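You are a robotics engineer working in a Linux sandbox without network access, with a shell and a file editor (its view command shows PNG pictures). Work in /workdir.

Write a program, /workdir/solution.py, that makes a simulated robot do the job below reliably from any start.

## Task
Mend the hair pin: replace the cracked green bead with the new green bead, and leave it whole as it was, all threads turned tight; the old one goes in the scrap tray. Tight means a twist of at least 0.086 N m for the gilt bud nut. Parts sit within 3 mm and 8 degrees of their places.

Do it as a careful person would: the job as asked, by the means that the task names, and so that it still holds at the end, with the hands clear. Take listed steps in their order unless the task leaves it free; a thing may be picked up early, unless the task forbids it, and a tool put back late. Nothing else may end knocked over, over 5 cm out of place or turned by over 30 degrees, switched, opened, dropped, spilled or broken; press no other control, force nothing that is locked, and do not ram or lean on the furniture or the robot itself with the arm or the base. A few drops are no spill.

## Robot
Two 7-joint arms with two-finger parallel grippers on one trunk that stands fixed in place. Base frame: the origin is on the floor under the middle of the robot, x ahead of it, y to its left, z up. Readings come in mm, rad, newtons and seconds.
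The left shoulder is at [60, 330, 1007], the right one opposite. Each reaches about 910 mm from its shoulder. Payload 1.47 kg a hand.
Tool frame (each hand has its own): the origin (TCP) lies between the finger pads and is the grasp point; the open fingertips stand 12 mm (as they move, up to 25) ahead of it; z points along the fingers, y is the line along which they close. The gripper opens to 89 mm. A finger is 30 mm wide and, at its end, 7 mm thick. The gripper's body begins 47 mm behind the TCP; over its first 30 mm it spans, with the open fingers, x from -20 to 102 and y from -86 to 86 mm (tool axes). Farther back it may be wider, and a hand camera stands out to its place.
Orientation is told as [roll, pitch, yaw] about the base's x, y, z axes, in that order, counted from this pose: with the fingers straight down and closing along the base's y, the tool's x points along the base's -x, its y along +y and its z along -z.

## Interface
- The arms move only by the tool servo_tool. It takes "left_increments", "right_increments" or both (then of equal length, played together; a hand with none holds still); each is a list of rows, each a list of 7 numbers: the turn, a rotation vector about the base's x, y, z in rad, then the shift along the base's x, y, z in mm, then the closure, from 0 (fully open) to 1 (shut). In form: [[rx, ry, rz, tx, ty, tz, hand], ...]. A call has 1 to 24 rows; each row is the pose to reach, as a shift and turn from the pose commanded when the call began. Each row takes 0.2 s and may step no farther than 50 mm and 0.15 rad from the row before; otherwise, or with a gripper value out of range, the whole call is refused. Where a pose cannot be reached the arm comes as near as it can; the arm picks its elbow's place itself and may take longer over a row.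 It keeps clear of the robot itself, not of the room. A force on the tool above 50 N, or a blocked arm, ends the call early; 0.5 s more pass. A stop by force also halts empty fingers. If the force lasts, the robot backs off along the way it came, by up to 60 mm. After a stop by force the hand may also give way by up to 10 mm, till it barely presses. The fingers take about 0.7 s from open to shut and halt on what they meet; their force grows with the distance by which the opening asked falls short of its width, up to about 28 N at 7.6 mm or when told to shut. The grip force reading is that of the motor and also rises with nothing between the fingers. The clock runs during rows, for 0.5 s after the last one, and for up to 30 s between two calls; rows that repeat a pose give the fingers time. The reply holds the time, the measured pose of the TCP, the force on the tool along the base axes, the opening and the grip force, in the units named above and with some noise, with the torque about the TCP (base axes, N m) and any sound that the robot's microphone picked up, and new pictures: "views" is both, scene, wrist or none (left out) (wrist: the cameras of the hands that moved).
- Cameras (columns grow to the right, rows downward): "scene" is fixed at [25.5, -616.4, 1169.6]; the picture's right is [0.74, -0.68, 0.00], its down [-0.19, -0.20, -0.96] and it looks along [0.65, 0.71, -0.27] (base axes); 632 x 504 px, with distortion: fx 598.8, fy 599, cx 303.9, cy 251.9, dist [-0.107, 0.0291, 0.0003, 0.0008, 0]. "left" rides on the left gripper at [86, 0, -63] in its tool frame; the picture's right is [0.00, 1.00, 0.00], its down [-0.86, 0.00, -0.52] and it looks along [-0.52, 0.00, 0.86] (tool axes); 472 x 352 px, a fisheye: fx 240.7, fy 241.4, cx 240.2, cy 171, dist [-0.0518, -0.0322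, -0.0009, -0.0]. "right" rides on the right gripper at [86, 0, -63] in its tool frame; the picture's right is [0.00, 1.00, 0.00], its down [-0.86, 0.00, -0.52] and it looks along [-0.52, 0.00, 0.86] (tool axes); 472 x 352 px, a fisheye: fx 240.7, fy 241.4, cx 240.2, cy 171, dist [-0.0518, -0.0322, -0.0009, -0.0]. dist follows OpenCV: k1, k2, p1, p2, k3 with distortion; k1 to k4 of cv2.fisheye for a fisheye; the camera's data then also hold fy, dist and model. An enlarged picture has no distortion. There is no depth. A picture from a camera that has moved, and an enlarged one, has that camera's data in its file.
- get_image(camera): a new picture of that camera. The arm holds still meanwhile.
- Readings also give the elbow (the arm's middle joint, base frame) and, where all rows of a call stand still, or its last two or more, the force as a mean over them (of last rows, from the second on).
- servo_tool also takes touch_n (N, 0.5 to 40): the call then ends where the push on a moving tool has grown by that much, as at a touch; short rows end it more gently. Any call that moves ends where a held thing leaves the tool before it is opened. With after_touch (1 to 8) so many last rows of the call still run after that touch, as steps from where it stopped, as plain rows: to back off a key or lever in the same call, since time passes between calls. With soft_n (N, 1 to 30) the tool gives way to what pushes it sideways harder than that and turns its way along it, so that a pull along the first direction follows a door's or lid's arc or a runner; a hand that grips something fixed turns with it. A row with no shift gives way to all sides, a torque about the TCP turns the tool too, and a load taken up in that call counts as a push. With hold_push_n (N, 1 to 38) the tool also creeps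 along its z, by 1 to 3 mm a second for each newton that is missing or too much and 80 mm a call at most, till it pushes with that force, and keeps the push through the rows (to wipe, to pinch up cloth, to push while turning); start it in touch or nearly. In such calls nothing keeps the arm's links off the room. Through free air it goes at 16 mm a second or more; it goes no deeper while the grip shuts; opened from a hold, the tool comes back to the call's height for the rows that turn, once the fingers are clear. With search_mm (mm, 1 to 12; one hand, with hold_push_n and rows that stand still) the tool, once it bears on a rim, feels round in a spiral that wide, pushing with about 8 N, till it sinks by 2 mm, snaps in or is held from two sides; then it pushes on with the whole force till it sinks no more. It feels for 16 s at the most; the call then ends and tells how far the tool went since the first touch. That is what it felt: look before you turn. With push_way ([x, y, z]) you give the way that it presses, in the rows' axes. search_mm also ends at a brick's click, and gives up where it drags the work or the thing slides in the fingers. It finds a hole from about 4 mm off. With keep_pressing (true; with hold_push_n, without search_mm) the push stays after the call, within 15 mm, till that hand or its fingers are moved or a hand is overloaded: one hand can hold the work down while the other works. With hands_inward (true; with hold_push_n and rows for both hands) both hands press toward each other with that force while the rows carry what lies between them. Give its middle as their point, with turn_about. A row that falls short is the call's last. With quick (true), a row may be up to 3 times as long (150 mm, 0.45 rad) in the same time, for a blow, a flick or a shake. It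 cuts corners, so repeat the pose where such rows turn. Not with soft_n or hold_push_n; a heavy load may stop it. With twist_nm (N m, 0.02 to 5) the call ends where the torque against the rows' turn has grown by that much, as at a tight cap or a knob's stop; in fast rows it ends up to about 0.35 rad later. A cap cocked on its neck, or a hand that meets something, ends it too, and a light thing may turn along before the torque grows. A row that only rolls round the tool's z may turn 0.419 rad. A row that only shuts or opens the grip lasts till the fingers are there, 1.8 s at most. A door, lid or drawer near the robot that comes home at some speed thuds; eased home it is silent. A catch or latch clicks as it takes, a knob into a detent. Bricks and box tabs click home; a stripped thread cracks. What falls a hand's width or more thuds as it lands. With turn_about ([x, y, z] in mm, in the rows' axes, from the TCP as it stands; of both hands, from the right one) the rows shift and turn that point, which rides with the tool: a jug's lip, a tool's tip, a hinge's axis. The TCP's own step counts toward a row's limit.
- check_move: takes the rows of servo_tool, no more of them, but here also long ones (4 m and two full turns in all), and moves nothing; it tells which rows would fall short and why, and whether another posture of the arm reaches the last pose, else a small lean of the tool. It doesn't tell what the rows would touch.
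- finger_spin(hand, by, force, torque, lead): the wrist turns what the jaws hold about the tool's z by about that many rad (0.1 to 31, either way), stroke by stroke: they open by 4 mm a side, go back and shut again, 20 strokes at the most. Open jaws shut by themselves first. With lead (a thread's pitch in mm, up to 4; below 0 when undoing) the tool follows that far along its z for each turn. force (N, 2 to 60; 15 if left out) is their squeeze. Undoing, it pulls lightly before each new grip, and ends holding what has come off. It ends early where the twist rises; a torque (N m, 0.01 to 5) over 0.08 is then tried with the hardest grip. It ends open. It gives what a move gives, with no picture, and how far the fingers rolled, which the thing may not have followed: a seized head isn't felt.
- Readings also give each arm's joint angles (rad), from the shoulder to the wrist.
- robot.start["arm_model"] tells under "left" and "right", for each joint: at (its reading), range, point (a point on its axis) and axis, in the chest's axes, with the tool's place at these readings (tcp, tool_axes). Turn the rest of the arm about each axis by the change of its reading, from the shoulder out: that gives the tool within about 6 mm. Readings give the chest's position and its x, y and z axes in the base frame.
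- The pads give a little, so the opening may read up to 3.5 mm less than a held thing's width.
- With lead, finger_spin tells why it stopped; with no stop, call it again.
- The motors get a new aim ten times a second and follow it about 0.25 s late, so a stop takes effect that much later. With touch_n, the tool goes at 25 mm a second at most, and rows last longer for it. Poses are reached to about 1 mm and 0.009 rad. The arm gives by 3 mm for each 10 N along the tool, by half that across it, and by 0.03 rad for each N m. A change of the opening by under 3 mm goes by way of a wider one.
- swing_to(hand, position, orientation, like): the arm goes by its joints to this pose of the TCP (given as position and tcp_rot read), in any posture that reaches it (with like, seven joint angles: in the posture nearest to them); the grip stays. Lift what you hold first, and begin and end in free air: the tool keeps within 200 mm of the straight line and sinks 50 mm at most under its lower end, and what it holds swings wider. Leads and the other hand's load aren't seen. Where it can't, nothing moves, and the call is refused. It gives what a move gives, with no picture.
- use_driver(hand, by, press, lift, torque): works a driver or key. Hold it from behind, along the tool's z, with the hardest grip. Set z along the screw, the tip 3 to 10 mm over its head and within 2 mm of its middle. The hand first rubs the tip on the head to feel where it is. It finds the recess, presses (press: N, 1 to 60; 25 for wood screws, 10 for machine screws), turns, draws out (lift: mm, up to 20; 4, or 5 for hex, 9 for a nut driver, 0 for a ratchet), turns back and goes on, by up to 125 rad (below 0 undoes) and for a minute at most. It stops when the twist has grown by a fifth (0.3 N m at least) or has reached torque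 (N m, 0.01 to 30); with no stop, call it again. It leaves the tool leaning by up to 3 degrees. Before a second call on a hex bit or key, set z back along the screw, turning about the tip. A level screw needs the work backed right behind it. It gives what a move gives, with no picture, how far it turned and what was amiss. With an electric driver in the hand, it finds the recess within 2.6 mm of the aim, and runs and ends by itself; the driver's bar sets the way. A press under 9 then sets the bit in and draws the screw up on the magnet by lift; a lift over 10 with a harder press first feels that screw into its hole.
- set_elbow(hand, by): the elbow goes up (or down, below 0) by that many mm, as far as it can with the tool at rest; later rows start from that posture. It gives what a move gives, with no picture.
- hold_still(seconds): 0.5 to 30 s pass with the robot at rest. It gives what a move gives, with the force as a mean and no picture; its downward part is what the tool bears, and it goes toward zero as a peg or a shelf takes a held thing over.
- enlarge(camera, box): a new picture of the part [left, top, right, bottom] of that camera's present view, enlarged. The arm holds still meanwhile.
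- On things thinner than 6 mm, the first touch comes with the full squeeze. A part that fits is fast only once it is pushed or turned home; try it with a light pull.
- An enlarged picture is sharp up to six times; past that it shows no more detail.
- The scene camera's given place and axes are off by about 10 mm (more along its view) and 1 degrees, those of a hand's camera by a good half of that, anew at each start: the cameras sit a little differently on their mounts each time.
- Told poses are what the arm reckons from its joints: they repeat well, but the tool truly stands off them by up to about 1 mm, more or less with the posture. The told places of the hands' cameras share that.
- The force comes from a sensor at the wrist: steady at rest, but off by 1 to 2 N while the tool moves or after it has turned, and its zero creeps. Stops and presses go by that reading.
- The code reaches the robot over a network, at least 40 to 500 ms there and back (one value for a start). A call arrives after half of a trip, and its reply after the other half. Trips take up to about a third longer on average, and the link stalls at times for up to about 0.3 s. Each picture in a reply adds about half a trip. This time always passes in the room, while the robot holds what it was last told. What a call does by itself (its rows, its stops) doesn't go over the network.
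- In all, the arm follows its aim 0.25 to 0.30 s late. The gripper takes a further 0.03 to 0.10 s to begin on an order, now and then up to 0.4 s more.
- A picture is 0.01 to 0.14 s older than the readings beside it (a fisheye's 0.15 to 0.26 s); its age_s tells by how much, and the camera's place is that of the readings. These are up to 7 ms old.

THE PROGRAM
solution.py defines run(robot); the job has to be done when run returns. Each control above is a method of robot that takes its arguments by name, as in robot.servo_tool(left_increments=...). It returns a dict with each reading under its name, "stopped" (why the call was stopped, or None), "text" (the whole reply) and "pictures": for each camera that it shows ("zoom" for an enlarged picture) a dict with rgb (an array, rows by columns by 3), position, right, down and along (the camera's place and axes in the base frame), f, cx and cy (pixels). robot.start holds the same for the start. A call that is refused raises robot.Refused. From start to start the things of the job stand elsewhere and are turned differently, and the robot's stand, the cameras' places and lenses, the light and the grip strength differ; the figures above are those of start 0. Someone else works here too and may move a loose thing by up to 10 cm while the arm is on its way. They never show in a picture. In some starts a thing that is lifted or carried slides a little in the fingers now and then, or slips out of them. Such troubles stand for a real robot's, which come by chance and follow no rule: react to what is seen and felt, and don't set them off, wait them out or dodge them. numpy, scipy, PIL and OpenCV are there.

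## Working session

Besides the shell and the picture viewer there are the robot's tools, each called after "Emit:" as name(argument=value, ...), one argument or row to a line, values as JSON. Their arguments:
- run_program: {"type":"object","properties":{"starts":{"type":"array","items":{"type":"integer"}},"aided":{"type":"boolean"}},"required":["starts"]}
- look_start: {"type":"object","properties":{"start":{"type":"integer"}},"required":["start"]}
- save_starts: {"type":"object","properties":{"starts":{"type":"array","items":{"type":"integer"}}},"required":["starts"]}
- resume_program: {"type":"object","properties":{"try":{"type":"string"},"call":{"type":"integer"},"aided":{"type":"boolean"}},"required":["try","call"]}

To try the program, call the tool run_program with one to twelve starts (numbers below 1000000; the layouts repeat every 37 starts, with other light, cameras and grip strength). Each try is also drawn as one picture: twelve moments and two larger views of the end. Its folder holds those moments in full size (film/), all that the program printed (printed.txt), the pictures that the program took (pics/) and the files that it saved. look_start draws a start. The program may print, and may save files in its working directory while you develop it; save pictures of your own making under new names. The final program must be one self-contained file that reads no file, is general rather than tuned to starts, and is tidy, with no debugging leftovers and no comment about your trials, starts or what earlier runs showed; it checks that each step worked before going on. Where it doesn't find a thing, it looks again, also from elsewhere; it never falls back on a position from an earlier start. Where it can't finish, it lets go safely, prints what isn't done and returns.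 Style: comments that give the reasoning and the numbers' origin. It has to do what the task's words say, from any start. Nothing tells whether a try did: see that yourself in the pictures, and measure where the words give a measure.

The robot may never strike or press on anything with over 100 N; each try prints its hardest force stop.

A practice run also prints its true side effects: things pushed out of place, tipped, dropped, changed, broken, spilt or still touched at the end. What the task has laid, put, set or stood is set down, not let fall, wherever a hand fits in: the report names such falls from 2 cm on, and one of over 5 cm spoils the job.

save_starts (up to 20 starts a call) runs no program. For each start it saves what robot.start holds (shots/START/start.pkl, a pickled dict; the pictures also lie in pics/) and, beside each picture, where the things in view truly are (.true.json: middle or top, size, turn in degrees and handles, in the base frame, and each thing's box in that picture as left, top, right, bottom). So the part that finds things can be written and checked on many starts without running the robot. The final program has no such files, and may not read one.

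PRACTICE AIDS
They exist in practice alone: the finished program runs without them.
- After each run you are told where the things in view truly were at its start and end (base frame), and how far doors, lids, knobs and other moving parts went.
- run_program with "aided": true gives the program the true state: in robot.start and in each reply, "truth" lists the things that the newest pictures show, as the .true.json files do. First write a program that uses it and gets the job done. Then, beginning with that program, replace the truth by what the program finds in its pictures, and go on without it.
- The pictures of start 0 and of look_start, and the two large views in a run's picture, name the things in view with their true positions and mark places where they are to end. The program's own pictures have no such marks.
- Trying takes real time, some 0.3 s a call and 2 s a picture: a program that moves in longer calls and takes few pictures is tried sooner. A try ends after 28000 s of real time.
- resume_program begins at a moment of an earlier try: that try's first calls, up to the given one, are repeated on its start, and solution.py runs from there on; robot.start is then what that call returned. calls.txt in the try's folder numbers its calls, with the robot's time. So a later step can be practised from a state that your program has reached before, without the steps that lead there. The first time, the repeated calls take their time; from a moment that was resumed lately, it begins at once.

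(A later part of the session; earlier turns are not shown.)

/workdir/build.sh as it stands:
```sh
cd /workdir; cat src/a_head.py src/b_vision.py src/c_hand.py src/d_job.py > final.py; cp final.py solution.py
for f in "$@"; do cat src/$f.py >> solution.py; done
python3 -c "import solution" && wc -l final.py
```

```bash
cd /workdir; sed -n 331,600p src/d_job.py; cat src/z_dev.py src/z_res.py
```

```text
    def stand_over_nut(self):
        """From the look at the nut, stands the hand upright with the nut between its fingers."""
        self.hand.opening = 42
        self.hand.move(self.pose(self.pin, NUT.seat + 19, 0.0))
        # The light pulls of the undoing work the fingers some 2 mm up the nut.
        if self.hand.lower(self.pose(self.pin, NUT.seat + NUT.lift - 2, 0.0), slowly=0, force=4.0) > 3:
            raise Setback("something is in the way of the nut")

    def leave_nut(self, roll):
        """Rises from the pin's tip and undoes the roll that turning has left in the wrist."""
        self.hand.move(self.at_height(PIN_TIP + 12), step=4)
        self.hand.roll_to(roll)

    def unscrew(self):
        self.stand_over_nut()
        roll = self.hand.roll()
        _, why = self.hand.spin(-1)
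        self.carried = NUT
        self.leave_nut(roll)
        if not self.hand.holds(NUT):
            raise Setback(f"the nut did not come off: {why}")

    def stand_up(self, part, xy, tilt, top):
        """Grips a part that has fallen over with the upright hand, the camera toward its top.
        Leaning the hand then raises the top so far that the part settles on its underside; a
        nut that lies on its bud is first laid on its side. False if the hand has no room."""
        # The nut has a narrow foot and must come nearer to upright, so the hand begins leaning back.
        lean = BACK_LEAN if part is NUT and tilt == ON_SIDE else 0.0
        height = self.ground(xy) + part.width / 2 - 5 + 9 * np.sin(lean)
        around = np.vstack([self.tall_points(), self.low_points(part, xy)])
        for heading in sorted([top] if part is NUT else [top, top + np.pi], key=np.cos, reverse=True):
            # The part goes near the pads' rear corner, which is the lowest once the hand leans.
            place = xy + 8.5 * direction(heading)
            gap = hand_gap(self.pose(place, height, lean, heading), part.width + 10, around)
            in_reach = self.reaches(place, 0.0) and self.reaches(place, lean, heading)
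            if gap > 3 and in_reach and not self.was_blocked(place, heading):
                break
        else:
            return False
        self.travel(place, lean=0.0)
        usual, sense = self.hand.roll(), self.hand.roll_sense
        roll = np.clip(wrapped(usual + (self.heading(place) - heading) * sense), -ROLL_STOP, ROLL_STOP)
        try:
            self.hand.roll_to(roll)
            self.grip(part, place, height, lean, self.heading(place) - (roll - usual) * sense)
        finally:
            self.hand.move(self.at_height(self.clear_height()))
            self.hand.roll_to(usual)
        raised_by = FLATTEST_LEAN if tilt == ON_SIDE else ON_BUD - ON_SIDE + np.radians(4)
        self.set_down(part, self.free_spot(part, BACK_LEAN), raised_by)
        return True

    def take_from_bench(self, part):
        for _ in range(5):
            xy, lie = self.locate(part)
            self.places[part] = xy
            if lie and self.stand_up(part, xy, *lie):
                continue
            way = self.approach(part, xy)
            if not way:
                raise Setback(f"the hand has no room to take the {part.name}")
            self.grip(part, xy, self.ground(xy) + part.lift, *way)
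            if not lie and way[0] == usual_lean(part):
                return
            # What is hemmed in or far off is first moved to where any grip is possible.
            self.set_down(part, self.free_spot(part, BACK_LEAN), way[0])
        raise Setback(f"the {part.name} does not stay upright")

    def take(self, part):
        """Takes the part from the pin or from the bench, wherever it is."""
        if distance(self.places[part], self.pin) < 15 and self.seen_on_pin(part):
            self.overview = BenchMap([self.look()], self.pin, self.level)
            if part is NUT:
                self.unscrew()
            else:
                self.grip(part, self.pin, part.seat + part.lift)
                self.hand.move(self.at_height(PIN_TIP + 12), step=8)
            self.stack.remove(part)
        else:
            self.take_from_bench(part)
        self.check_hold(part)

    # -- putting

    def let_go(self, part):
        self.places[part] = self.grip_place(self.hand.aim)[0]
        self.carried = None
        self.hand.set_fingers(part.width + 8)

    def set_down(self, part, xy, lean=LEAN, heading=None):
        self.travel(xy, HOVER, lean, heading)
        self.check_hold(part)
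        # Aimed 3 mm too deep; a part that has slid down in the fingers touches a little early.
        if self.hand.lower(self.at_height(self.ground(xy) + part.lift - 3), slowly=9) > 11:
            self.overview = None
            raise Setback(f"the {part.name} did not get down to its place")
        self.let_go(part)
        self.hand.move(self.at_height(HOVER))

    def park(self, part):
        self.set_down(part, self.free_spot(part, usual_lean(part)), usual_lean(part))

    def look_at_tray(self):
        """Finds the tray afresh, from just short of it, where the fingers do not hide it."""
        surveys = self.surveys()
        for _ in range(4):
            self.travel(self.tray - 35 * direction(self.heading(self.tray)), None, SURVEY_LEAN)
            seen = BenchMap([self.look()], self.pin, self.level).tray(near=self.tray)
            if seen is not None and distance(seen, self.tray) < 30:
                self.tray = seen
                return
            if seen is None:
                seen = next((xy for xy in map(BenchMap.tray, surveys) if xy is not None), self.tray)
            self.tray = seen
        raise Setback("the scrap tray is not to be found")

    def seen_in_tray(self, part):
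        self.hand.opening = part.width + 14
        self.travel(self.tray)
        view = self.look(self.point(self.tray, TRAY_FLOOR), 45)
        middle = self.point(self.tray + grid(*[np.arange(-20, 21, 1.0)] * 2), TRAY_FLOOR + 8)
        return view.shows(part.colour, middle).mean() > 0.08 and view.shows("wood", middle).mean() < 0.25

    def scrap(self, part):
        self.look_at_tray()
        self.set_down(part, self.tray, *self.approach(part, self.tray, [LEAN]))
        if not self.seen_in_tray(part):
            raise Setback(f"the {part.name} is not in the tray")

    def thread(self, part):
        """Brings the bore over the pin by sight, and slides the part down to its seat."""
        self.travel(self.pin)
        for force in (6.0, 8.0, 10.0):  # N; the pin's cone pushes the arm aside the last bit
            self.hand.move(self.hand.shifted(raised(-self.seen_in_hand(part), 0.0)))
            if self.hand.lower(self.at_height(PIN_TIP + part.lift - 8), slowly=12, force=force) < 2:
                break
            self.hand.move(self.at_height(self.clear_height()), step=8)
        else:
            raise Setback(f"the {part.name} does not go onto the pin")
        for force in (7.0, 9.0, 11.0, 13.0, 15.0):  # the bore may catch where the thread ends
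            if self.hand.lower(self.at_height(part.seat + part.lift - 1.5), slowly=7, force=force) < 7:
                break
        else:
            raise Setback(f"the {part.name} does not slide down the pin")
        self.leave_on_pin(part)
        if part in KNOBS:
            self.turn_as_it_was(part)

    def leave_on_pin(self, part):
        self.let_go(part)
        self.hand.move(self.at_height(self.clear_height()), step=20)
        if not self.seen_on_pin(part):
            raise Setback(f"the {part.name} is not on the pin")

    def turn_as_it_was(self, part):
        """Turns a part on the pin until its petals or flutes point as they did at first."""
        count, turns, height = KNOBS[part][0], self.turns[part], part.seat + part.lift
        for _ in range(3):
            off = wrapped(count * (turns[0] - turns[-1])) / count
            if abs(off) < np.radians(4.5):  # 8 are allowed
                return
            self.grip(part, self.pin, height)
            self.hand.move(self.pose(self.pin, height + 1, LEAN, self.heading(self.pin) + off))
            self.leave_on_pin(part)

    def start_thread(self):
        """Turns the nut on without letting go, since it would tip off the pin if its thread had
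        not caught. Half a turn in all; the turn back first helps it to settle over the pin."""
        for back in (1.2, 3.0, 3.0):  # rad; so the wrist stays within its stops
            self.hand.lower(self.at_height(NUT.seat + NUT.lift), slowly=25)
            for angle in (-back, 3.0):
                self.check_hold(NUT)
                self.hand.press_and_roll(angle)
            self.check_hold(NUT)
            if self.hand.is_held_down():
                return
        raise Setback("the nut's thread does not catch")

    def screw_on(self, nut):
        self.travel(self.pin, lean=0.0)
        roll = self.hand.roll()
        try:
            self.start_thread()
            turned, why = self.hand.spin(1, torque=TIGHT)
            self.let_go(nut)
            self.stack.insert(0, nut)
        finally:
            self.leave_nut(roll)
        # A nut that is cocked on its thread binds too, but more than two turns before it is down.
        if "torque" not in why or turned / (2 * np.pi) < THREAD_LENGTH / THREAD_LEAD - 2:
            raise Setback(f"the nut is not tight: {why}")
        self.regain_posture()
        if not self.seen_on_pin(nut):
            raise Setback("the nut is not on the pin")

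    # -- the whole

    def bring(self, part, put):
        """Takes a part and puts it somewhere, beginning afresh after each setback."""
        for _ in range(TRIES):
            try:
                self.regain_posture()
                if self.carried is part:  # still held from the last try: grip it anew
                    self.park(part)
                self.take(part)
                put(part)
                return
            except Setback as setback:
                print(f"Trying again, as {setback}.")
                if self.carried is part and not self.hand.holds(part):
                    self.let_go(part)
        raise Setback(f"{TRIES} tries with the {part.name} failed")

    def keep_scrapped(self, part):
        """Others work here too, so the tray gets a last look."""
        if not self.seen_in_tray(part):
            self.bring(part, self.scrap)

    def steps(self):
        """The job's steps: each one's wording, its method and that method's arguments."""
        return [*((f"take off the {part.name}", self.bring, part, self.park)
                  for part in (NUT, *BEADS_AND_RINGS)),
                ("put the cracked bead in the scrap tray", self.bring, CRACKED, self.scrap),
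                *((f"thread the {part.name}", self.bring, part, self.thread)
                  for part in (NEW, *BEADS_AND_RINGS[::-1])),
                ("screw the nut tight", self.bring, NUT, self.screw_on),
                ("see that the cracked bead is still in the tray", self.keep_scrapped, CRACKED)]

    def withdraw(self):
        """Sets down whatever is still held and takes the hand away from the work."""
        if self.carried is not None and self.hand.holds(self.carried):
            self.park(self.carried)
        if self.hand is not None:
            self.travel(self.pin + [-130, np.sign(self.shoulder[1]) * 150], 230, SURVEY_LEAN)


def run(robot):
    job = Job(robot)
    steps = job.steps()
    try:
        job.find_pin_roughly()
        job.bring_arm()
        job.find_things()
        job.feel_bench()
        job.measure_pin()
        while steps:
            _, method, *arguments = steps[0]
            method(*arguments)
            steps.pop(0)
        print("The hair pin is mended, and the cracked bead is in the scrap tray.")
    except (Setback, robot.Refused) as trouble:
        print(f"Stopped, as {trouble}.")
        print("Not done: " + "; ".join(words for words, *_ in steps) + ".")
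    try:
        job.withdraw()
    except (Setback, robot.Refused) as trouble:
        print(f"The hand could not withdraw, as {trouble}.")


# ---- development tracing
import time as _t, pickle as _pk, functools as _ft
_run = run
_T = []
def _fmt(x):
    if isinstance(x, Part): return x.name
    if isinstance(x, np.ndarray): return str(np.round(x, 2).tolist()) if x.size < 4 else '<a>'
    if isinstance(x, (float, np.floating)): return '%.2f' % x
    if isinstance(x, (tuple, list)): return '(' + ' '.join(map(_fmt, x)) + ')'
    return str(x) if isinstance(x, (str, int, bool, np.bool_, type(None))) else '.'
class _Rob:
    def __init__(s, r): s.r = r; s.start = r.start; s.Refused = r.Refused; s.n = 0; s.t0 = _t.time(); s.time = 0
    def __getattr__(s, k):
        def f(**a):
            s.n += 1
            if s.n > 900 or _t.time() - s.t0 > 3300: raise RuntimeError('budget')
            r = getattr(s.r, k)(**a); s.time = r.get('time_s', s.time)
            for l in r['text'].split('\n'):
                if 'heard' in l or 'left the' in l or 'reach' in l or 'short' in l: _T.append('%d !! %s' % (s.n, l[:200]))
            if 'truth' in r and _P[0]:
                _T.extend('%d truth %s %s tilt %s yaw %s' % (s.n, t['name'], t['centre'], t['tilt'], t['yaw']) for t in r['truth'] if t['name'] == _P[0].name)
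            return r
        return f
_R = [None]; _P = [None]
def _trace(owner, name, extra=None):
    f = owner[name] if isinstance(owner, dict) else getattr(owner, name)
    @_ft.wraps(f)
    def g(*a, **k):
        try: o = f(*a, **k)
        except Exception as e:
            _T.append('%d %.0fs %s%s RAISED %s' % (_R[0].n, _R[0].time, name, _fmt(a[1:]), e)); raise
        _T.append('%d %.0fs %s%s -> %s %s' % (_R[0].n, _R[0].time, name, _fmt(a[1:]), _fmt(o), _fmt(extra(a[0])) if extra else '')); return o
    if isinstance(owner, dict): owner[name] = g
    else: setattr(owner, name, g)
_h = lambda h: (np.array(h.read('position')), 'F', np.array(h.read('contact_force')), h.read('opening'), (h.reply['stopped'] or '')[:60])
_trace(Hand, 'lower', _h); _trace(Hand, 'set_fingers', _h); _trace(Hand, 'spin', _h); _trace(Hand, 'press_and_roll', _h); _trace(Hand, 'is_held_down', _h); _trace(Hand, 'roll_to', lambda h: h.read('joint angles')); _trace(Hand, 'swing', lambda h: h.read('joint angles'))
_trace(Hand, 'calibrate_on_fingers', lambda h: h.camera_place); _trace(Hand, 'tilt_camera', lambda h: np.degrees(Rotation.from_matrix(h.camera_turn).as_rotvec()))
_trace(View, 'fit_level'); _trace(BenchMap, 'tray'); _trace(globals(), 'find_lying'); _trace(globals(), 'find_stack')
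for _n in ('free_spot', 'approach', 'seen_on_pin', 'locate', 'seen_in_hand', 'take', 'stand_up'): _trace(Job, _n)
for _n in ('feel_bench', 'measure_pin', 'find_things'): _trace(Job, _n, lambda j: (j.pin, j.level, j.cast))
_trace(Job, 'bring', lambda j: j.hand.read('joint angles'))
_bring = Job.bring
def _br(s, part, put): _P[0] = part; return _bring(s, part, put)
Job.bring = _br
_V = []; _look = Job.look
def _lk(s, *a):
    v = _look(s, *a); _V.append((_R[0].n, {k: x for k, x in vars(v).items() if k != 'edge_maps'})); return v
Job.look = _lk
def run(robot):
    _R[0] = _Rob(robot)
    try: _run(_R[0])
    finally:
        open('trace.txt', 'w').write('\n'.join(_T) + '\n'); _pk.dump(_V, open('views.pkl', 'wb'))


# ---- resume support
def restore(robot, side, pin, level, cast, place, turn, tray, places={}, stack=(), undone_by=40.0, carried=None):
    st = robot.start
    r = robot.get_image(camera=side)
    st.update(r)
    st.setdefault('arm_model', {side: dict(axis=[[0, 0, 1 if side == 'right' else -1]], tool_axes=np.eye(3))})
    j = Job(robot); h = j.hand = Hand(robot, side)
    j.shoulder = np.array([60.0, 330.0 if side == 'left' else -330.0])
    j.pin, j.level, j.cast, j.tray = np.array(pin, float), level, np.array(cast, float), np.array(tray, float)
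    T = Rotation.from_rotvec(np.radians(turn)).as_matrix(); f = finger_outline(50)[:, :3].mean(0)
    h.camera_place = f + T @ (np.array(place) - f); h.camera_turn = T
    h.opening = 0 if carried else h.read('opening')
    j.stack = list(stack); j.places = {p: j.pin for p in (NUT, *BEADS_AND_RINGS, CRACKED, NEW)}
    j.places.update({p: np.array(x, float) for p, x in places.items()}); j.undone_by = undone_by; j.carried = carried
    return j
def truth(robot, name, cam='scene'):
    for t in robot.get_image(camera=cam)['truth']:
        if t['name'] == name: return t['centre'], t['tilt'], t['yaw']
S46 = ('left', [674.59, 20.74], 720.18, [-0.06, -0.04, -0.05], [88.36, -0.18, -66.27], [0.23, 0.51, 0.28], [690.59, -177.26])
```

```bash
cd /workdir; sh build.sh z_dev
```

```text
1211 final.py
```

Emit:
run_program(
  starts=[75,76,77,78,79,80,81,82,83,84,85,86],
)

```text
start 75: the program ran to its end; ended at 925 s after 265 calls; force stops 0; side effects: none; picture: runs/034_start75/film.png
truly, at the start (base frame, mm): gilt foot cup middle [675.0, 120.0, 773.0], turned -90.0 degrees; new green bead middle [618.0, 386.0, 730.0], turned 157.0 degrees; fluted gilt bead middle [675.0, 120.0, 803.0], turned -90.0 degrees; red bead middle [675.0, 120.0, 816.0], turned -90.0 degrees; large petal ring middle [675.0, 120.0, 829.0], turned -90.0 degrees; white bead middle [675.0, 120.0, 841.0], turned -90.0 degrees; small petal ring middle [675.0, 120.0, 852.0], turned -90.0 degrees; blue bead middle [675.0, 120.0, 864.0], turned -90.0 degrees; gilt bud nut middle [675.0, 120.0, 882.0], turned -90.0 degrees; cracked green bead middle [675.0, 120.0, 788.0], turned -90.0 degrees; pin scrap top [579.0, 109.0, 724.0], turned 96.0 degrees
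truly, at the end (base frame, mm): gilt foot cup middle [675.0, 120.0, 773.0], turned -90.0 degrees; new green bead middle [675.0, 120.0, 788.0], turned 133.0 degrees; fluted gilt bead middle [675.0, 120.0, 803.0], turned -90.0 degrees; red bead middle [675.0, 120.0, 816.0], turned -90.0 degrees; large petal ring middle [675.0, 120.0, 829.0], turned -90.0 degrees; white bead middle [675.0, 120.0, 841.0], turned -90.0 degrees; small petal ring middle [675.0, 120.0, 852.0], turned -90.0 degrees; blue bead middle [675.0, 120.0, 864.0], turned -90.0 degrees; gilt bud nut middle [675.0, 120.0, 882.0], turned -166.0 degrees; cracked green bead middle [579.0, 110.0, 734.0], turned -94.0 degrees; pin scrap top [579.0, 109.0, 724.0], turned 96.0 degrees; scrap tray middle [579.0, 109.0, 730.0], turned 96.0 degrees; hair pin leaflet middle [822.0, 108.0, 853.0], turned -92.0 degrees; vice screw bar middle [350.0, -525.0, 866.0], turned to 0.0 degrees (shut 0.0, open 200.0); iron wire spool middle [815.0, 410.0, 738.0], turned -90.0 degrees; vice jaw middle [350.0, -600.0, 890.0], slid to 0.0 (shut 0.0, open 80.0)
truly, parts that move: vice screw bar turns from 0 (shut) to 200 (open) degrees: 0 at the start, 0 to 0 on the way, 0 at the end; vice jaw slides from 0 (shut) to 80 (open) mm: 0 at the start, 0 to 0 on the way, 0 at the end
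The hair pin is mended, and the cracked bead is in the scrap tray.

start 76: the program ran to its end; ended at 893 s after 270 calls; force stops 0; side effects: none; picture: runs/034_start76/film.png
truly, at the start (base frame, mm): gilt foot cup middle [675.0, 20.0, 773.0], turned -90.0 degrees; new green bead middle [566.0, 121.0, 730.0], turned 6.0 degrees; fluted gilt bead middle [675.0, 20.0, 803.0], turned -90.0 degrees; red bead middle [675.0, 20.0, 816.0], turned -90.0 degrees; large petal ring middle [675.0, 20.0, 829.0], turned -90.0 degrees; white bead middle [675.0, 20.0, 841.0], turned -90.0 degrees; small petal ring middle [675.0, 20.0, 852.0], turned -90.0 degrees; blue bead middle [675.0, 20.0, 864.0], turned -90.0 degrees; gilt bud nut middle [675.0, 20.0, 882.0], turned -90.0 degrees; cracked green bead middle [675.0, 20.0, 788.0], turned -90.0 degrees; pin scrap top [690.0, -180.0, 724.0], turned -90.0 degrees
truly, at the end (base frame, mm): gilt foot cup middle [675.0, 20.0, 773.0], turned -90.0 degrees; new green bead middle [675.0, 19.0, 788.0], turned 3.0 degrees; fluted gilt bead middle [675.0, 20.0, 803.0], turned -86.0 degrees; red bead middle [675.0, 20.0, 816.0], turned -89.0 degrees; large petal ring middle [675.0, 20.0, 829.0], turned -89.0 degrees; white bead middle [675.0, 20.0, 841.0], turned -89.0 degrees; small petal ring middle [675.0, 20.0, 852.0], turned -89.0 degrees; blue bead middle [675.0, 20.0, 864.0], turned -87.0 degrees; gilt bud nut middle [675.0, 20.0, 882.0], turned -153.0 degrees; cracked green bead middle [693.0, -180.0, 734.0], turned -102.0 degrees; pin scrap top [690.0, -180.0, 724.0], turned -90.0 degrees; hair pin leaflet middle [845.0, 37.0, 853.0], turned -89.0 degrees; iron wire spool middle [815.0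, 310.0, 738.0], turned -90.0 degrees; steel casting flask middle [705.0, 485.0, 795.0], turned -90.0 degrees; copper wire spool middle [810.0, 395.0, 738.0], turned -90.0 degrees; vice screw bar middle [350.0, -625.0, 866.0], turned to 0.0 degrees (shut 0.0, open 200.0)
truly, parts that move: vice screw bar turns from 0 (shut) to 200 (open) degrees: 0 at the start, 0 to 0 on the way, 0 at the end
The hair pin is mended, and the cracked bead is in the scrap tray.

start 77: the program ran to its end; ended at 891 s after 264 calls; force stops 0; side effects: none; picture: runs/034_start77/film.png
truly, at the start (base frame, mm): gilt foot cup middle [675.0, 20.0, 773.0], turned -90.0 degrees; new green bead middle [669.0, -70.0, 730.0], turned 41.0 degrees; fluted gilt bead middle [675.0, 20.0, 803.0], turned -90.0 degrees; red bead middle [675.0, 20.0, 816.0], turned -90.0 degrees; large petal ring middle [675.0, 20.0, 829.0], turned -90.0 degrees; white bead middle [675.0, 20.0, 841.0], turned -90.0 degrees; small petal ring middle [675.0, 20.0, 852.0], turned -90.0 degrees; blue bead middle [675.0, 20.0, 864.0], turned -90.0 degrees; gilt bud nut middle [675.0, 20.0, 882.0], turned -90.0 degrees; cracked green bead middle [675.0, 20.0, 788.0], turned -90.0 degrees; pin scrap top [690.0, -180.0, 724.0], turned -90.0 degrees
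truly, at the end (base frame, mm): gilt foot cup middle [675.0, 20.0, 773.0], turned -90.0 degrees; new green bead middle [675.0, 20.0, 788.0], turned 47.0 degrees; fluted gilt bead middle [675.0, 20.0, 803.0], turned -88.0 degrees; red bead middle [675.0, 20.0, 816.0], turned -88.0 degrees; large petal ring middle [675.0, 20.0, 829.0], turned -87.0 degrees; white bead middle [675.0, 20.0, 841.0], turned -87.0 degrees; small petal ring middle [675.0, 19.0, 852.0], turned -87.0 degrees; blue bead middle [675.0, 20.0, 864.0], turned -88.0 degrees; gilt bud nut middle [675.0, 20.0, 882.0], turned -153.0 degrees; cracked green bead middle [692.0, -180.0, 734.0], turned -102.0 degrees; pin scrap top [690.0, -180.0, 724.0], turned -90.0 degrees; hair pin leaflet middle [846.0, 20.0, 853.0], turned -90.0 degrees; iron wire spool middle [815.0, 310.0, 738.0], turned -90.0 degrees; steel casting flask middle [705.0, 485.0, 795.0], turned -90.0 degrees; copper wire spool middle [810.0, 395.0, 738.0], turned -90.0 degrees; vice screw bar middle [350.0, -625.0, 866.0], turned to 0.0 degrees (shut 0.0, open 200.0)
truly, parts that move: vice screw bar turns from 0 (shut) to 200 (open) degrees: 0 at the start, 0 to 0 on the way, 0 at the end
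The hair pin is mended, and the cracked bead is in the scrap tray.

start 78: the program ran to its end; ended at 870 s after 264 calls; force stops 0; side effects: none; picture: runs/034_start78/film.png
truly, at the start (base frame, mm): gilt foot cup middle [675.0, 20.0, 773.0], turned -90.0 degrees; new green bead middle [677.0, 187.0, 730.0], turned -109.0 degrees; fluted gilt bead middle [675.0, 20.0, 803.0], turned -90.0 degrees; red bead middle [675.0, 20.0, 816.0], turned -90.0 degrees; large petal ring middle [675.0, 20.0, 829.0], turned -90.0 degrees; white bead middle [675.0, 20.0, 841.0], turned -90.0 degrees; small petal ring middle [675.0, 20.0, 852.0], turned -90.0 degrees; blue bead middle [675.0, 20.0, 864.0], turned -90.0 degrees; gilt bud nut middle [675.0, 20.0, 882.0], turned -90.0 degrees; cracked green bead middle [675.0, 20.0, 788.0], turned -90.0 degrees; pin scrap top [690.0, -180.0, 724.0], turned -90.0 degrees
truly, at the end (base frame, mm): gilt foot cup middle [675.0, 20.0, 773.0], turned -90.0 degrees; new green bead middle [675.0, 20.0, 788.0], turned -123.0 degrees; fluted gilt bead middle [675.0, 20.0, 803.0], turned -89.0 degrees; red bead middle [675.0, 20.0, 816.0], turned -89.0 degrees; large petal ring middle [675.0, 20.0, 829.0], turned -90.0 degrees; white bead middle [675.0, 20.0, 841.0], turned -89.0 degrees; small petal ring middle [675.0, 19.0, 852.0], turned -89.0 degrees; blue bead middle [675.0, 20.0, 864.0], turned -91.0 degrees; gilt bud nut middle [675.0, 20.0, 882.0], turned -154.0 degrees; cracked green bead middle [690.0, -180.0, 734.0], turned -102.0 degrees; pin scrap top [690.0, -180.0, 724.0], turned -90.0 degrees; hair pin leaflet middle [844.0, 3.0, 853.0], turned -90.0 degrees; iron wire spool middle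 [815.0, 310.0, 738.0], turned -90.0 degrees; steel casting flask middle [705.0, 485.0, 795.0], turned -90.0 degrees; copper wire spool middle [810.0, 395.0, 738.0], turned -90.0 degrees; vice screw bar middle [350.0, -625.0, 866.0], turned to 0.0 degrees (shut 0.0, open 200.0)
truly, parts that move: vice screw bar turns from 0 (shut) to 200 (open) degrees: 0 at the start, 0 to 0 on the way, 0 at the end
The hair pin is mended, and the cracked bead is in the scrap tray.

start 79: the program ran to its end; ended at 889 s after 265 calls; force stops 0; side effects: none; picture: runs/034_start79/film.png
truly, at the start (base frame, mm): gilt foot cup middle [675.0, 20.0, 773.0], turned -90.0 degrees; new green bead middle [691.0, -86.0, 730.0], turned 62.0 degrees; fluted gilt bead middle [675.0, 20.0, 803.0], turned -90.0 degrees; red bead middle [675.0, 20.0, 816.0], turned -90.0 degrees; large petal ring middle [675.0, 20.0, 829.0], turned -90.0 degrees; white bead middle [675.0, 20.0, 841.0], turned -90.0 degrees; small petal ring middle [675.0, 20.0, 852.0], turned -90.0 degrees; blue bead middle [675.0, 20.0, 864.0], turned -90.0 degrees; gilt bud nut middle [675.0, 20.0, 882.0], turned -90.0 degrees; cracked green bead middle [675.0, 20.0, 788.0], turned -90.0 degrees; pin scrap top [690.0, -180.0, 724.0], turned -90.0 degrees
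truly, at the end (base frame, mm): gilt foot cup middle [675.0, 19.0, 773.0], turned -90.0 degrees; new green bead middle [675.0, 20.0, 788.0], turned 59.0 degrees; fluted gilt bead middle [675.0, 20.0, 803.0], turned -86.0 degrees; red bead middle [675.0, 20.0, 816.0], turned -90.0 degrees; large petal ring middle [675.0, 19.0, 829.0], turned -86.0 degrees; white bead middle [675.0, 20.0, 841.0], turned -89.0 degrees; small petal ring middle [675.0, 20.0, 852.0], turned -89.0 degrees; blue bead middle [675.0, 20.0, 864.0], turned -89.0 degrees; gilt bud nut middle [675.0, 20.0, 882.0], turned -154.0 degrees; cracked green bead middle [690.0, -178.0, 734.0], turned -102.0 degrees; pin scrap top [690.0, -180.0, 724.0], turned -90.0 degrees; hair pin leaflet middle [842.0, 32.0, 853.0], turned -90.0 degrees; iron wire spool middle [815.0, 310.0, 738.0], turned -90.0 degrees; steel casting flask middle [705.0, 485.0, 795.0], turned -90.0 degrees; copper wire spool middle [810.0, 395.0, 738.0], turned -90.0 degrees; vice screw bar middle [350.0, -625.0, 866.0], turned to 0.0 degrees (shut 0.0, open 200.0)
truly, parts that move: vice screw bar turns from 0 (shut) to 200 (open) degrees: 0 at the start, 0 to 0 on the way, 0 at the end
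The hair pin is mended, and the cracked bead is in the scrap tray.

start 80: the program ran to its end; ended at 904 s after 298 calls; force stops 0; side effects: none; picture: runs/034_start80/film.png
truly, at the start (base frame, mm): gilt foot cup middle [675.0, -80.0, 773.0], turned -90.0 degrees; new green bead middle [582.0, 86.0, 730.0], turned 95.0 degrees; fluted gilt bead middle [675.0, -80.0, 803.0], turned -90.0 degrees; red bead middle [675.0, -80.0, 816.0], turned -90.0 degrees; large petal ring middle [675.0, -80.0, 829.0], turned -90.0 degrees; white bead middle [675.0, -80.0, 841.0], turned -90.0 degrees; small petal ring middle [675.0, -80.0, 852.0], turned -90.0 degrees; blue bead middle [675.0, -80.0, 864.0], turned -90.0 degrees; gilt bud nut middle [675.0, -80.0, 882.0], turned -90.0 degrees; cracked green bead middle [675.0, -80.0, 788.0], turned -90.0 degrees; pin scrap top [690.0, -280.0, 724.0], turned -90.0 degrees
truly, at the end (base frame, mm): gilt foot cup middle [675.0, -81.0, 773.0], turned -90.0 degrees; new green bead middle [675.0, -81.0, 788.0], turned 79.0 degrees; fluted gilt bead middle [675.0, -80.0, 803.0], turned -90.0 degrees; red bead middle [675.0, -80.0, 816.0], turned -90.0 degrees; large petal ring middle [675.0, -81.0, 829.0], turned -90.0 degrees; white bead middle [675.0, -80.0, 841.0], turned -94.0 degrees; small petal ring middle [675.0, -80.0, 852.0], turned -88.0 degrees; blue bead middle [675.0, -81.0, 864.0], turned -89.0 degrees; gilt bud nut middle [675.0, -80.0, 882.0], turned 18.0 degrees; cracked green bead middle [689.0, -279.0, 734.0], turned -107.0 degrees; pin scrap top [690.0, -280.0, 724.0], turned -90.0 degrees; scrap tray middle [690.0, -280.0, 730.0], turned -90.0 degrees; hair pin leaflet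 middle [846.0, -80.0, 853.0], turned -90.0 degrees; steel wire spool middle [815.0, -375.0, 738.0], turned -90.0 degrees; brass wire spool middle [895.0, -365.0, 738.0], turned -90.0 degrees
Trying again, as stopped in row 9 (right hand): the held thing left the tool; the commanded pose is now the measured one.
The hair pin is mended, and the cracked bead is in the scrap tray.

start 81: the program ran to its end; ended at 860 s after 262 calls; force stops 0; side effects: none; picture: runs/034_start81/film.png
truly, at the start (base frame, mm): gilt foot cup middle [675.0, 20.0, 773.0], turned -90.0 degrees; new green bead middle [577.0, 39.0, 730.0], turned -73.0 degrees; fluted gilt bead middle [675.0, 20.0, 803.0], turned -90.0 degrees; red bead middle [675.0, 20.0, 816.0], turned -90.0 degrees; large petal ring middle [675.0, 20.0, 829.0], turned -90.0 degrees; white bead middle [675.0, 20.0, 841.0], turned -90.0 degrees; small petal ring middle [675.0, 20.0, 852.0], turned -90.0 degrees; blue bead middle [675.0, 20.0, 864.0], turned -90.0 degrees; gilt bud nut middle [675.0, 20.0, 882.0], turned -90.0 degrees; cracked green bead middle [675.0, 20.0, 788.0], turned -90.0 degrees; pin scrap top [690.0, -180.0, 724.0], turned -90.0 degrees; scrap tray middle [690.0, -180.0, 730.0], turned -90.0 degrees
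truly, at the end (base frame, mm): gilt foot cup middle [675.0, 20.0, 773.0], turned -90.0 degrees; new green bead middle [675.0, 20.0, 788.0], turned -70.0 degrees; fluted gilt bead middle [675.0, 20.0, 803.0], turned -89.0 degrees; red bead middle [675.0, 20.0, 816.0], turned -89.0 degrees; large petal ring middle [675.0, 20.0, 829.0], turned -87.0 degrees; white bead middle [675.0, 20.0, 841.0], turned -87.0 degrees; small petal ring middle [675.0, 20.0, 852.0], turned -87.0 degrees; blue bead middle [675.0, 20.0, 864.0], turned -87.0 degrees; gilt bud nut middle [675.0, 20.0, 882.0], turned -153.0 degrees; cracked green bead middle [691.0, -179.0, 734.0], turned -102.0 degrees; pin scrap top [690.0, -180.0, 724.0], turned -90.0 degrees; hair pin leaflet middle [841.0, 0.0, 853.0], turned -90.0 degrees; iron wire spool middle [815.0, 310.0, 738.0], turned -90.0 degrees; steel casting flask middle [705.0, 485.0, 795.0], turned -90.0 degrees; copper wire spool middle [810.0, 395.0, 738.0], turned -90.0 degrees; vice screw bar middle [350.0, -625.0, 866.0], turned to 0.0 degrees (shut 0.0, open 200.0)
truly, parts that move: vice screw bar turns from 0 (shut) to 200 (open) degrees: 0 at the start, 0 to 0 on the way, 0 at the end
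The hair pin is mended, and the cracked bead is in the scrap tray.

start 82: the program ran to its end; ended at 837 s after 260 calls; force stops 0; side effects: none; picture: runs/034_start82/film.png
truly, at the start (base frame, mm): gilt foot cup middle [675.0, 120.0, 773.0], turned -90.0 degrees; new green bead middle [600.0, 151.0, 730.0], turned 21.0 degrees; fluted gilt bead middle [675.0, 120.0, 803.0], turned -90.0 degrees; red bead middle [675.0, 120.0, 816.0], turned -90.0 degrees; large petal ring middle [675.0, 120.0, 829.0], turned -90.0 degrees; white bead middle [675.0, 120.0, 841.0], turned -90.0 degrees; small petal ring middle [675.0, 120.0, 852.0], turned -90.0 degrees; blue bead middle [675.0, 120.0, 864.0], turned -90.0 degrees; gilt bud nut middle [675.0, 120.0, 882.0], turned -90.0 degrees; cracked green bead middle [675.0, 120.0, 788.0], turned -90.0 degrees; pin scrap top [690.0, -80.0, 724.0], turned -90.0 degrees
truly, at the end (base frame, mm): gilt foot cup middle [675.0, 120.0, 773.0], turned -91.0 degrees; new green bead middle [675.0, 120.0, 788.0], turned 21.0 degrees; fluted gilt bead middle [675.0, 120.0, 803.0], turned -91.0 degrees; red bead middle [675.0, 120.0, 816.0], turned -90.0 degrees; large petal ring middle [675.0, 120.0, 829.0], turned -91.0 degrees; white bead middle [675.0, 120.0, 841.0], turned -91.0 degrees; small petal ring middle [675.0, 120.0, 852.0], turned -91.0 degrees; blue bead middle [675.0, 119.0, 864.0], turned -91.0 degrees; gilt bud nut middle [675.0, 120.0, 882.0], turned -170.0 degrees; cracked green bead middle [689.0, -80.0, 734.0], turned -105.0 degrees; pin scrap top [690.0, -80.0, 724.0], turned -90.0 degrees; vice screw bar middle [350.0, -525.0, 866.0], turned to 0.0 degrees (shut 0.0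, open 200.0); hair pin leaflet middle [843.0, 132.0, 853.0], turned -89.0 degrees; iron wire spool middle [815.0, 410.0, 738.0], turned -90.0 degrees; vice jaw middle [350.0, -600.0, 890.0], slid to 0.0 (shut 0.0, open 80.0); steel casting flask middle [705.0, 585.0, 795.0], turned -90.0 degrees
truly, parts that move: vice screw bar turns from 0 (shut) to 200 (open) degrees: 0 at the start, 0 to 0 on the way, 0 at the end; vice jaw slides from 0 (shut) to 80 (open) mm: 0 at the start, 0 to 0 on the way, 0 at the end
The hair pin is mended, and the cracked bead is in the scrap tray.

start 83: the program ran to its end; ended at 939 s after 269 calls; force stops 0; side effects: none; picture: runs/034_start83/film.png
truly, at the start (base frame, mm): gilt foot cup middle [675.0, 20.0, 773.0], turned -90.0 degrees; new green bead middle [673.0, 319.0, 730.0], turned -165.0 degrees; fluted gilt bead middle [675.0, 20.0, 803.0], turned -90.0 degrees; red bead middle [675.0, 20.0, 816.0], turned -90.0 degrees; large petal ring middle [675.0, 20.0, 829.0], turned -90.0 degrees; white bead middle [675.0, 20.0, 841.0], turned -90.0 degrees; small petal ring middle [675.0, 20.0, 852.0], turned -90.0 degrees; blue bead middle [675.0, 20.0, 864.0], turned -90.0 degrees; gilt bud nut middle [675.0, 20.0, 882.0], turned -90.0 degrees; cracked green bead middle [675.0, 20.0, 788.0], turned -90.0 degrees; pin scrap top [690.0, -180.0, 724.0], turned -90.0 degrees; scrap tray middle [690.0, -180.0, 730.0], turned -90.0 degrees
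truly, at the end (base frame, mm): gilt foot cup middle [675.0, 20.0, 773.0], turned -90.0 degrees; new green bead middle [675.0, 20.0, 788.0], turned 152.0 degrees; fluted gilt bead middle [675.0, 20.0, 803.0], turned -87.0 degrees; red bead middle [675.0, 20.0, 816.0], turned -87.0 degrees; large petal ring middle [675.0, 20.0, 829.0], turned -89.0 degrees; white bead middle [675.0, 20.0, 841.0], turned -86.0 degrees; small petal ring middle [676.0, 20.0, 852.0], turned -89.0 degrees; blue bead middle [675.0, 20.0, 864.0], turned -89.0 degrees; gilt bud nut middle [675.0, 20.0, 882.0], turned -153.0 degrees; cracked green bead middle [692.0, -180.0, 734.0], turned -102.0 degrees; pin scrap top [690.0, -180.0, 724.0], turned -90.0 degrees; hair pin leaflet middle [847.0, 25.0, 853.0], turned -91.0 degrees; iron wire spool middle [815.0, 310.0, 738.0], turned -90.0 degrees; steel casting flask middle [705.0, 485.0, 795.0], turned -90.0 degrees; copper wire spool middle [810.0, 395.0, 738.0], turned -90.0 degrees; vice screw bar middle [350.0, -625.0, 866.0], turned to 0.0 degrees (shut 0.0, open 200.0)
truly, parts that move: vice screw bar turns from 0 (shut) to 200 (open) degrees: 0 at the start, 0 to 0 on the way, 0 at the end
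The hair pin is mended, and the cracked bead is in the scrap tray.

start 84: the program ran to its end; ended at 859 s after 268 calls; force stops 0; side effects: none; picture: runs/034_start84/film.png
truly, at the start (base frame, mm): gilt foot cup middle [675.0, -80.0, 773.0], turned -90.0 degrees; new green bead middle [620.0, 71.0, 730.0], turned -135.0 degrees; fluted gilt bead middle [675.0, -80.0, 803.0], turned -90.0 degrees; red bead middle [675.0, -80.0, 816.0], turned -90.0 degrees; large petal ring middle [675.0, -80.0, 829.0], turned -90.0 degrees; white bead middle [675.0, -80.0, 841.0], turned -90.0 degrees; small petal ring middle [675.0, -80.0, 852.0], turned -90.0 degrees; blue bead middle [675.0, -80.0, 864.0], turned -90.0 degrees; gilt bud nut middle [675.0, -80.0, 882.0], turned -90.0 degrees; cracked green bead middle [675.0, -80.0, 788.0], turned -90.0 degrees; pin scrap top [578.0, -35.0, 724.0], turned -91.0 degrees
truly, at the end (base frame, mm): gilt foot cup middle [675.0, -80.0, 773.0], turned -90.0 degrees; new green bead middle [675.0, -80.0, 788.0], turned -148.0 degrees; fluted gilt bead middle [675.0, -80.0, 803.0], turned -90.0 degrees; red bead middle [675.0, -80.0, 816.0], turned -90.0 degrees; large petal ring middle [675.0, -80.0, 829.0], turned -90.0 degrees; white bead middle [675.0, -80.0, 841.0], turned -82.0 degrees; small petal ring middle [675.0, -80.0, 852.0], turned -90.0 degrees; blue bead middle [675.0, -81.0, 864.0], turned -89.0 degrees; gilt bud nut middle [675.0, -80.0, 882.0], turned 12.0 degrees; cracked green bead middle [578.0, -35.0, 734.0], turned -83.0 degrees; pin scrap top [578.0, -35.0, 724.0], turned -91.0 degrees; scrap tray middle [578.0, -35.0, 730.0], turned -91.0 degrees; hair pin leaflet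 middle [847.0, -106.0, 853.0], turned -89.0 degrees; steel wire spool middle [815.0, -375.0, 738.0], turned -90.0 degrees; brass wire spool middle [895.0, -365.0, 738.0], turned -90.0 degrees
The hair pin is mended, and the cracked bead is in the scrap tray.

start 85: the program ran to its end; ended at 901 s after 272 calls; force stops 0; side effects: none; picture: runs/034_start85/film.png
truly, at the start (base frame, mm): gilt foot cup middle [675.0, 20.0, 773.0], turned -90.0 degrees; new green bead middle [609.0, -51.0, 730.0], turned 56.0 degrees; fluted gilt bead middle [675.0, 20.0, 803.0], turned -90.0 degrees; red bead middle [675.0, 20.0, 816.0], turned -90.0 degrees; large petal ring middle [675.0, 20.0, 829.0], turned -90.0 degrees; white bead middle [675.0, 20.0, 841.0], turned -90.0 degrees; small petal ring middle [675.0, 20.0, 852.0], turned -90.0 degrees; blue bead middle [675.0, 20.0, 864.0], turned -90.0 degrees; gilt bud nut middle [675.0, 20.0, 882.0], turned -90.0 degrees; cracked green bead middle [675.0, 20.0, 788.0], turned -90.0 degrees; pin scrap top [568.0, 52.0, 724.0], turned -91.0 degrees
truly, at the end (base frame, mm): gilt foot cup middle [675.0, 19.0, 773.0], turned -90.0 degrees; new green bead middle [675.0, 20.0, 788.0], turned 64.0 degrees; fluted gilt bead middle [675.0, 20.0, 803.0], turned -89.0 degrees; red bead middle [675.0, 20.0, 816.0], turned -89.0 degrees; large petal ring middle [675.0, 20.0, 829.0], turned -89.0 degrees; white bead middle [675.0, 20.0, 841.0], turned -88.0 degrees; small petal ring middle [675.0, 19.0, 852.0], turned -88.0 degrees; blue bead middle [675.0, 19.0, 864.0], turned -88.0 degrees; gilt bud nut middle [675.0, 20.0, 882.0], turned -153.0 degrees; cracked green bead middle [569.0, 53.0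, 734.0], turned -91.0 degrees; pin scrap top [568.0, 52.0, 724.0], turned -91.0 degrees; scrap tray middle [568.0, 52.0, 730.0], turned -91.0 degrees; hair pin leaflet middle [848.0, 4.0, 853.0], turned -89.0 degrees; iron wire spool middle [815.0, 310.0, 738.0], turned -90.0 degrees; steel casting flask middle [705.0, 485.0, 795.0], turned -90.0 degrees; copper wire spool middle [810.0, 395.0, 738.0], turned -90.0 degrees
truly, parts that move: vice screw bar turns from 0 (shut) to 200 (open) degrees: 0 at the start, 0 to 0 on the way, 0 at the end
The hair pin is mended, and the cracked bead is in the scrap tray.

start 86: the program ran to its end; ended at 898 s after 265 calls; force stops 0; side effects: none; picture: runs/034_start86/film.png
truly, at the start (base frame, mm): gilt foot cup middle [675.0, 20.0, 773.0], turned -90.0 degrees; new green bead middle [645.0, 121.0, 730.0], turned 13.0 degrees; fluted gilt bead middle [675.0, 20.0, 803.0], turned -90.0 degrees; red bead middle [675.0, 20.0, 816.0], turned -90.0 degrees; large petal ring middle [675.0, 20.0, 829.0], turned -90.0 degrees; white bead middle [675.0, 20.0, 841.0], turned -90.0 degrees; small petal ring middle [675.0, 20.0, 852.0], turned -90.0 degrees; blue bead middle [675.0, 20.0, 864.0], turned -90.0 degrees; gilt bud nut middle [675.0, 20.0, 882.0], turned -90.0 degrees; cracked green bead middle [675.0, 20.0, 788.0], turned -90.0 degrees; pin scrap top [690.0, -180.0, 724.0], turned -90.0 degrees
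truly, at the end (base frame, mm): gilt foot cup middle [675.0, 20.0, 773.0], turned -90.0 degrees; new green bead middle [675.0, 20.0, 788.0], turned 6.0 degrees; fluted gilt bead middle [675.0, 20.0, 803.0], turned -89.0 degrees; red bead middle [675.0, 20.0, 816.0], turned -90.0 degrees; large petal ring middle [675.0, 20.0, 829.0], turned -89.0 degrees; white bead middle [675.0, 20.0, 841.0], turned -88.0 degrees; small petal ring middle [675.0, 20.0, 852.0], turned -89.0 degrees; blue bead middle [675.0, 20.0, 864.0], turned -89.0 degrees; gilt bud nut middle [675.0, 20.0, 882.0], turned -155.0 degrees; cracked green bead middle [691.0, -178.0, 734.0], turned -102.0 degrees; pin scrap top [690.0, -180.0, 724.0], turned -90.0 degrees; hair pin leaflet middle [844.0, 29.0, 853.0], turned -90.0 degrees; iron wire spool middle [815.0, 310.0, 738.0], turned -90.0 degrees; steel casting flask middle [705.0, 485.0, 795.0], turned -90.0 degrees; copper wire spool middle [810.0, 395.0, 738.0], turned -90.0 degrees; vice screw bar middle [350.0, -625.0, 866.0], turned to 0.0 degrees (shut 0.0, open 200.0)
truly, parts that move: vice screw bar turns from 0 (shut) to 200 (open) degrees: 0 at the start, 0 to 0 on the way, 0 at the end
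The hair pin is mended, and the cracked bead is in the scrap tray.
```

View /workdir/runs/034_start80/film.png

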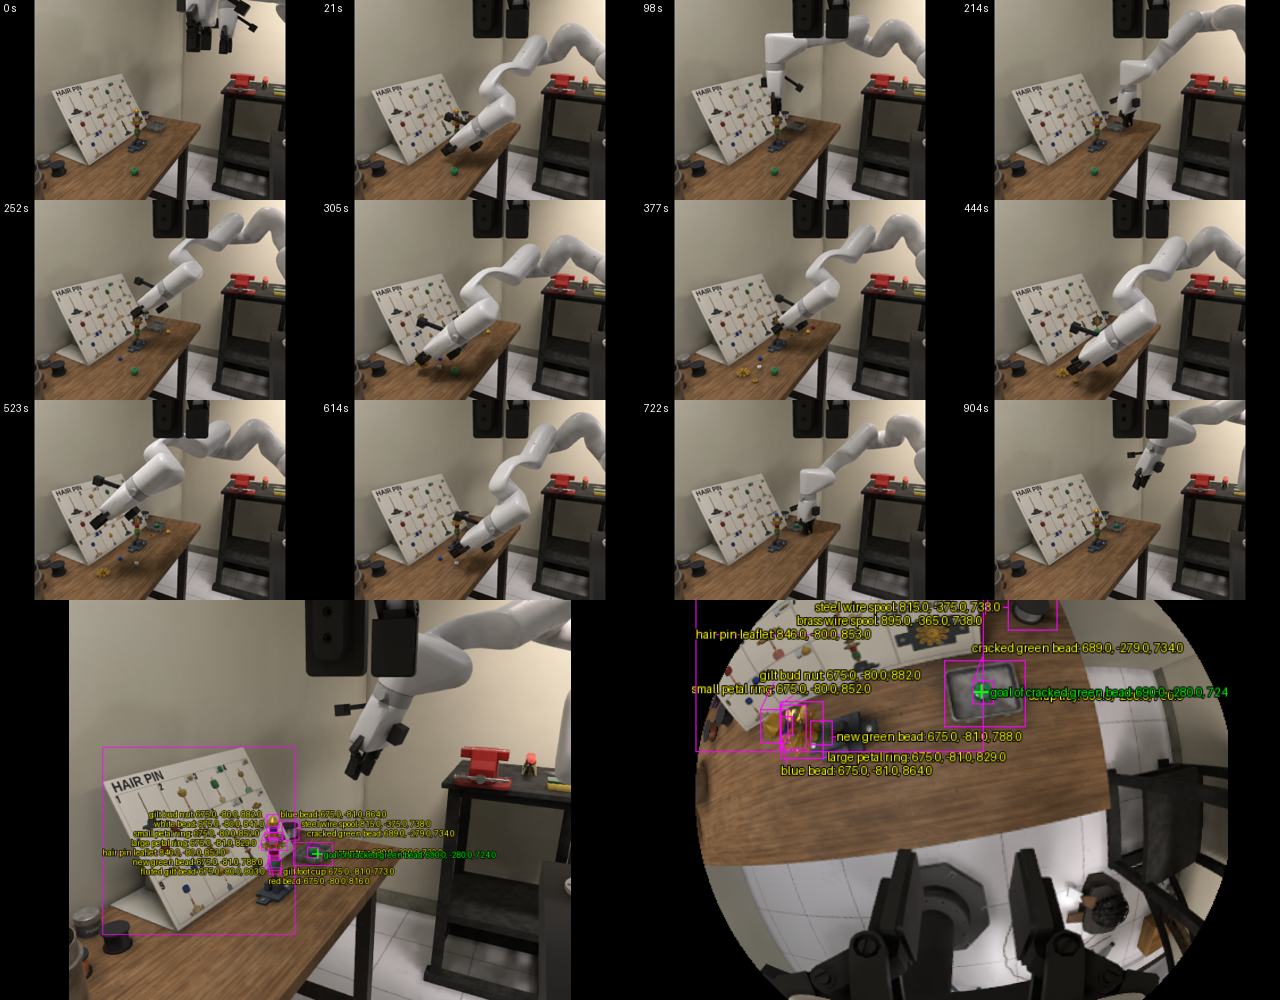

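```bash
cd /workdir; grep -c "RAISED" runs/034_*/trace.txt; grep -v "fit_level\|set_fingers\|approach" runs/034_start80/trace.txt | grep -B4 -A22 "left the" | cut -c1-170
```

```text
runs/034_start75/trace.txt:0
runs/034_start76/trace.txt:0
runs/034_start77/trace.txt:0
runs/034_start78/trace.txt:0
runs/034_start79/trace.txt:0
runs/034_start80/trace.txt:0
runs/034_start81/trace.txt:0
runs/034_start82/trace.txt:0
runs/034_start83/trace.txt:0
runs/034_start84/trace.txt:0
runs/034_start85/trace.txt:0
runs/034_start86/trace.txt:0
183 532s lower(([667.5, 132.59, 787.21] <a>)) -> -0.11 ([667.5, 132.7, 787.1] F [0.1, -0.1, -0.1] 27.50 )
184 532s locate(large petal ring) -> ([677.31, 135.4] None) 
186 536s lower(([667.76, 132.83, 752.21] <a>)) -> 0.09 ([668.3, 132.7, 752.3] F [0.0, 0.0, 0.0] 23.50 )
187 538s take(large petal ring) -> None 
188 !! stopped in row 9 (right hand): the held thing left the tool; the commanded pose is now the measured one
191 547s lower(([669.19, 132.14, 787.21] <a>)) -> -2.11 ([668.5, 132.2, 785.1] F [0.1, 0.1, 0.3] 27.90 )
192 547s locate(large petal ring) -> ([678.38, 133.13] None) 
194 552s lower(([668.81, 130.6, 752.21] <a>)) -> -0.71 ([668.5, 130.9, 751.5] F [0.0, -0.4, 1.9] 24.10 )
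195 553s take(large petal ring) -> None 
198 559s seen_in_hand(large petal ring) -> [0.1, 0.42] 
200 563s lower(([665.16, -81.43, 903.21] <a>)) -> -0.21 ([665.0, -81.3, 903.0] F [0.1, 0.1, -0.3] 13.90 )
201 568s lower(([665.13, -81.4, 854.71] <a>)) -> -0.21 ([664.7, -81.3, 854.5] F [-0.2, 0.8, 0.0] 13.90 )
205 572s seen_on_pin(large petal ring) -> True 
207 577s lower(([665.32, -81.19, 856.21] <a>)) -> -0.01 ([665.5, -81.0, 856.2] F [0.0, -0.1, -0.2] 24.10 )
213 584s seen_on_pin(large petal ring) -> True 
213 584s bring(large petal ring .) -> None (-0.37 0.54 0.91 1.94 -1.77 0.64 1.76)
216 594s lower(([636.01, 84.39, 787.21] <a>)) -> 0.29 ([636.3, 84.2, 787.5] F [0.2, 0.2, 0.2] 30.90 )
217 594s find_lying(white bead [645.63, 86.69, 719.33]) -> None 
226 613s lower(([593.55, 40.67, 787.21] <a>)) -> 0.49 ([593.7, 40.5, 787.7] F [-0.1, 0.1, 0.2] 30.90 )
227 613s locate(white bead) -> ([604.08, 39.57] None) 
229 617s lower(([594.41, 37.48, 748.41] <a>)) -> 0.19 ([594.5, 38.0, 748.6] F [0.3, 0.1, 0.0] 26.90 )
230 618s take(white bead) -> None 
232 623s seen_in_hand(white bead) -> [-0.32, -0.94] 
234 627s lower(([665.68, -80.44, 899.41] <a>)) -> 0.19 ([665.7, -81.4, 899.6] F [0.2, -0.1, -0.1] 16.70 )
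235 631s lower(([665.69, -80.63, 861.91] <a>)) -> 0.99 ([665.5, -80.9, 862.9] F [-0.3, 0.1, 2.2] 16.70 )
239 634s seen_on_pin(white bead) -> True 
239 634s bring(white bead .) -> None (-0.21 0.46 0.70 1.94 -1.72 0.52 1.78)
```

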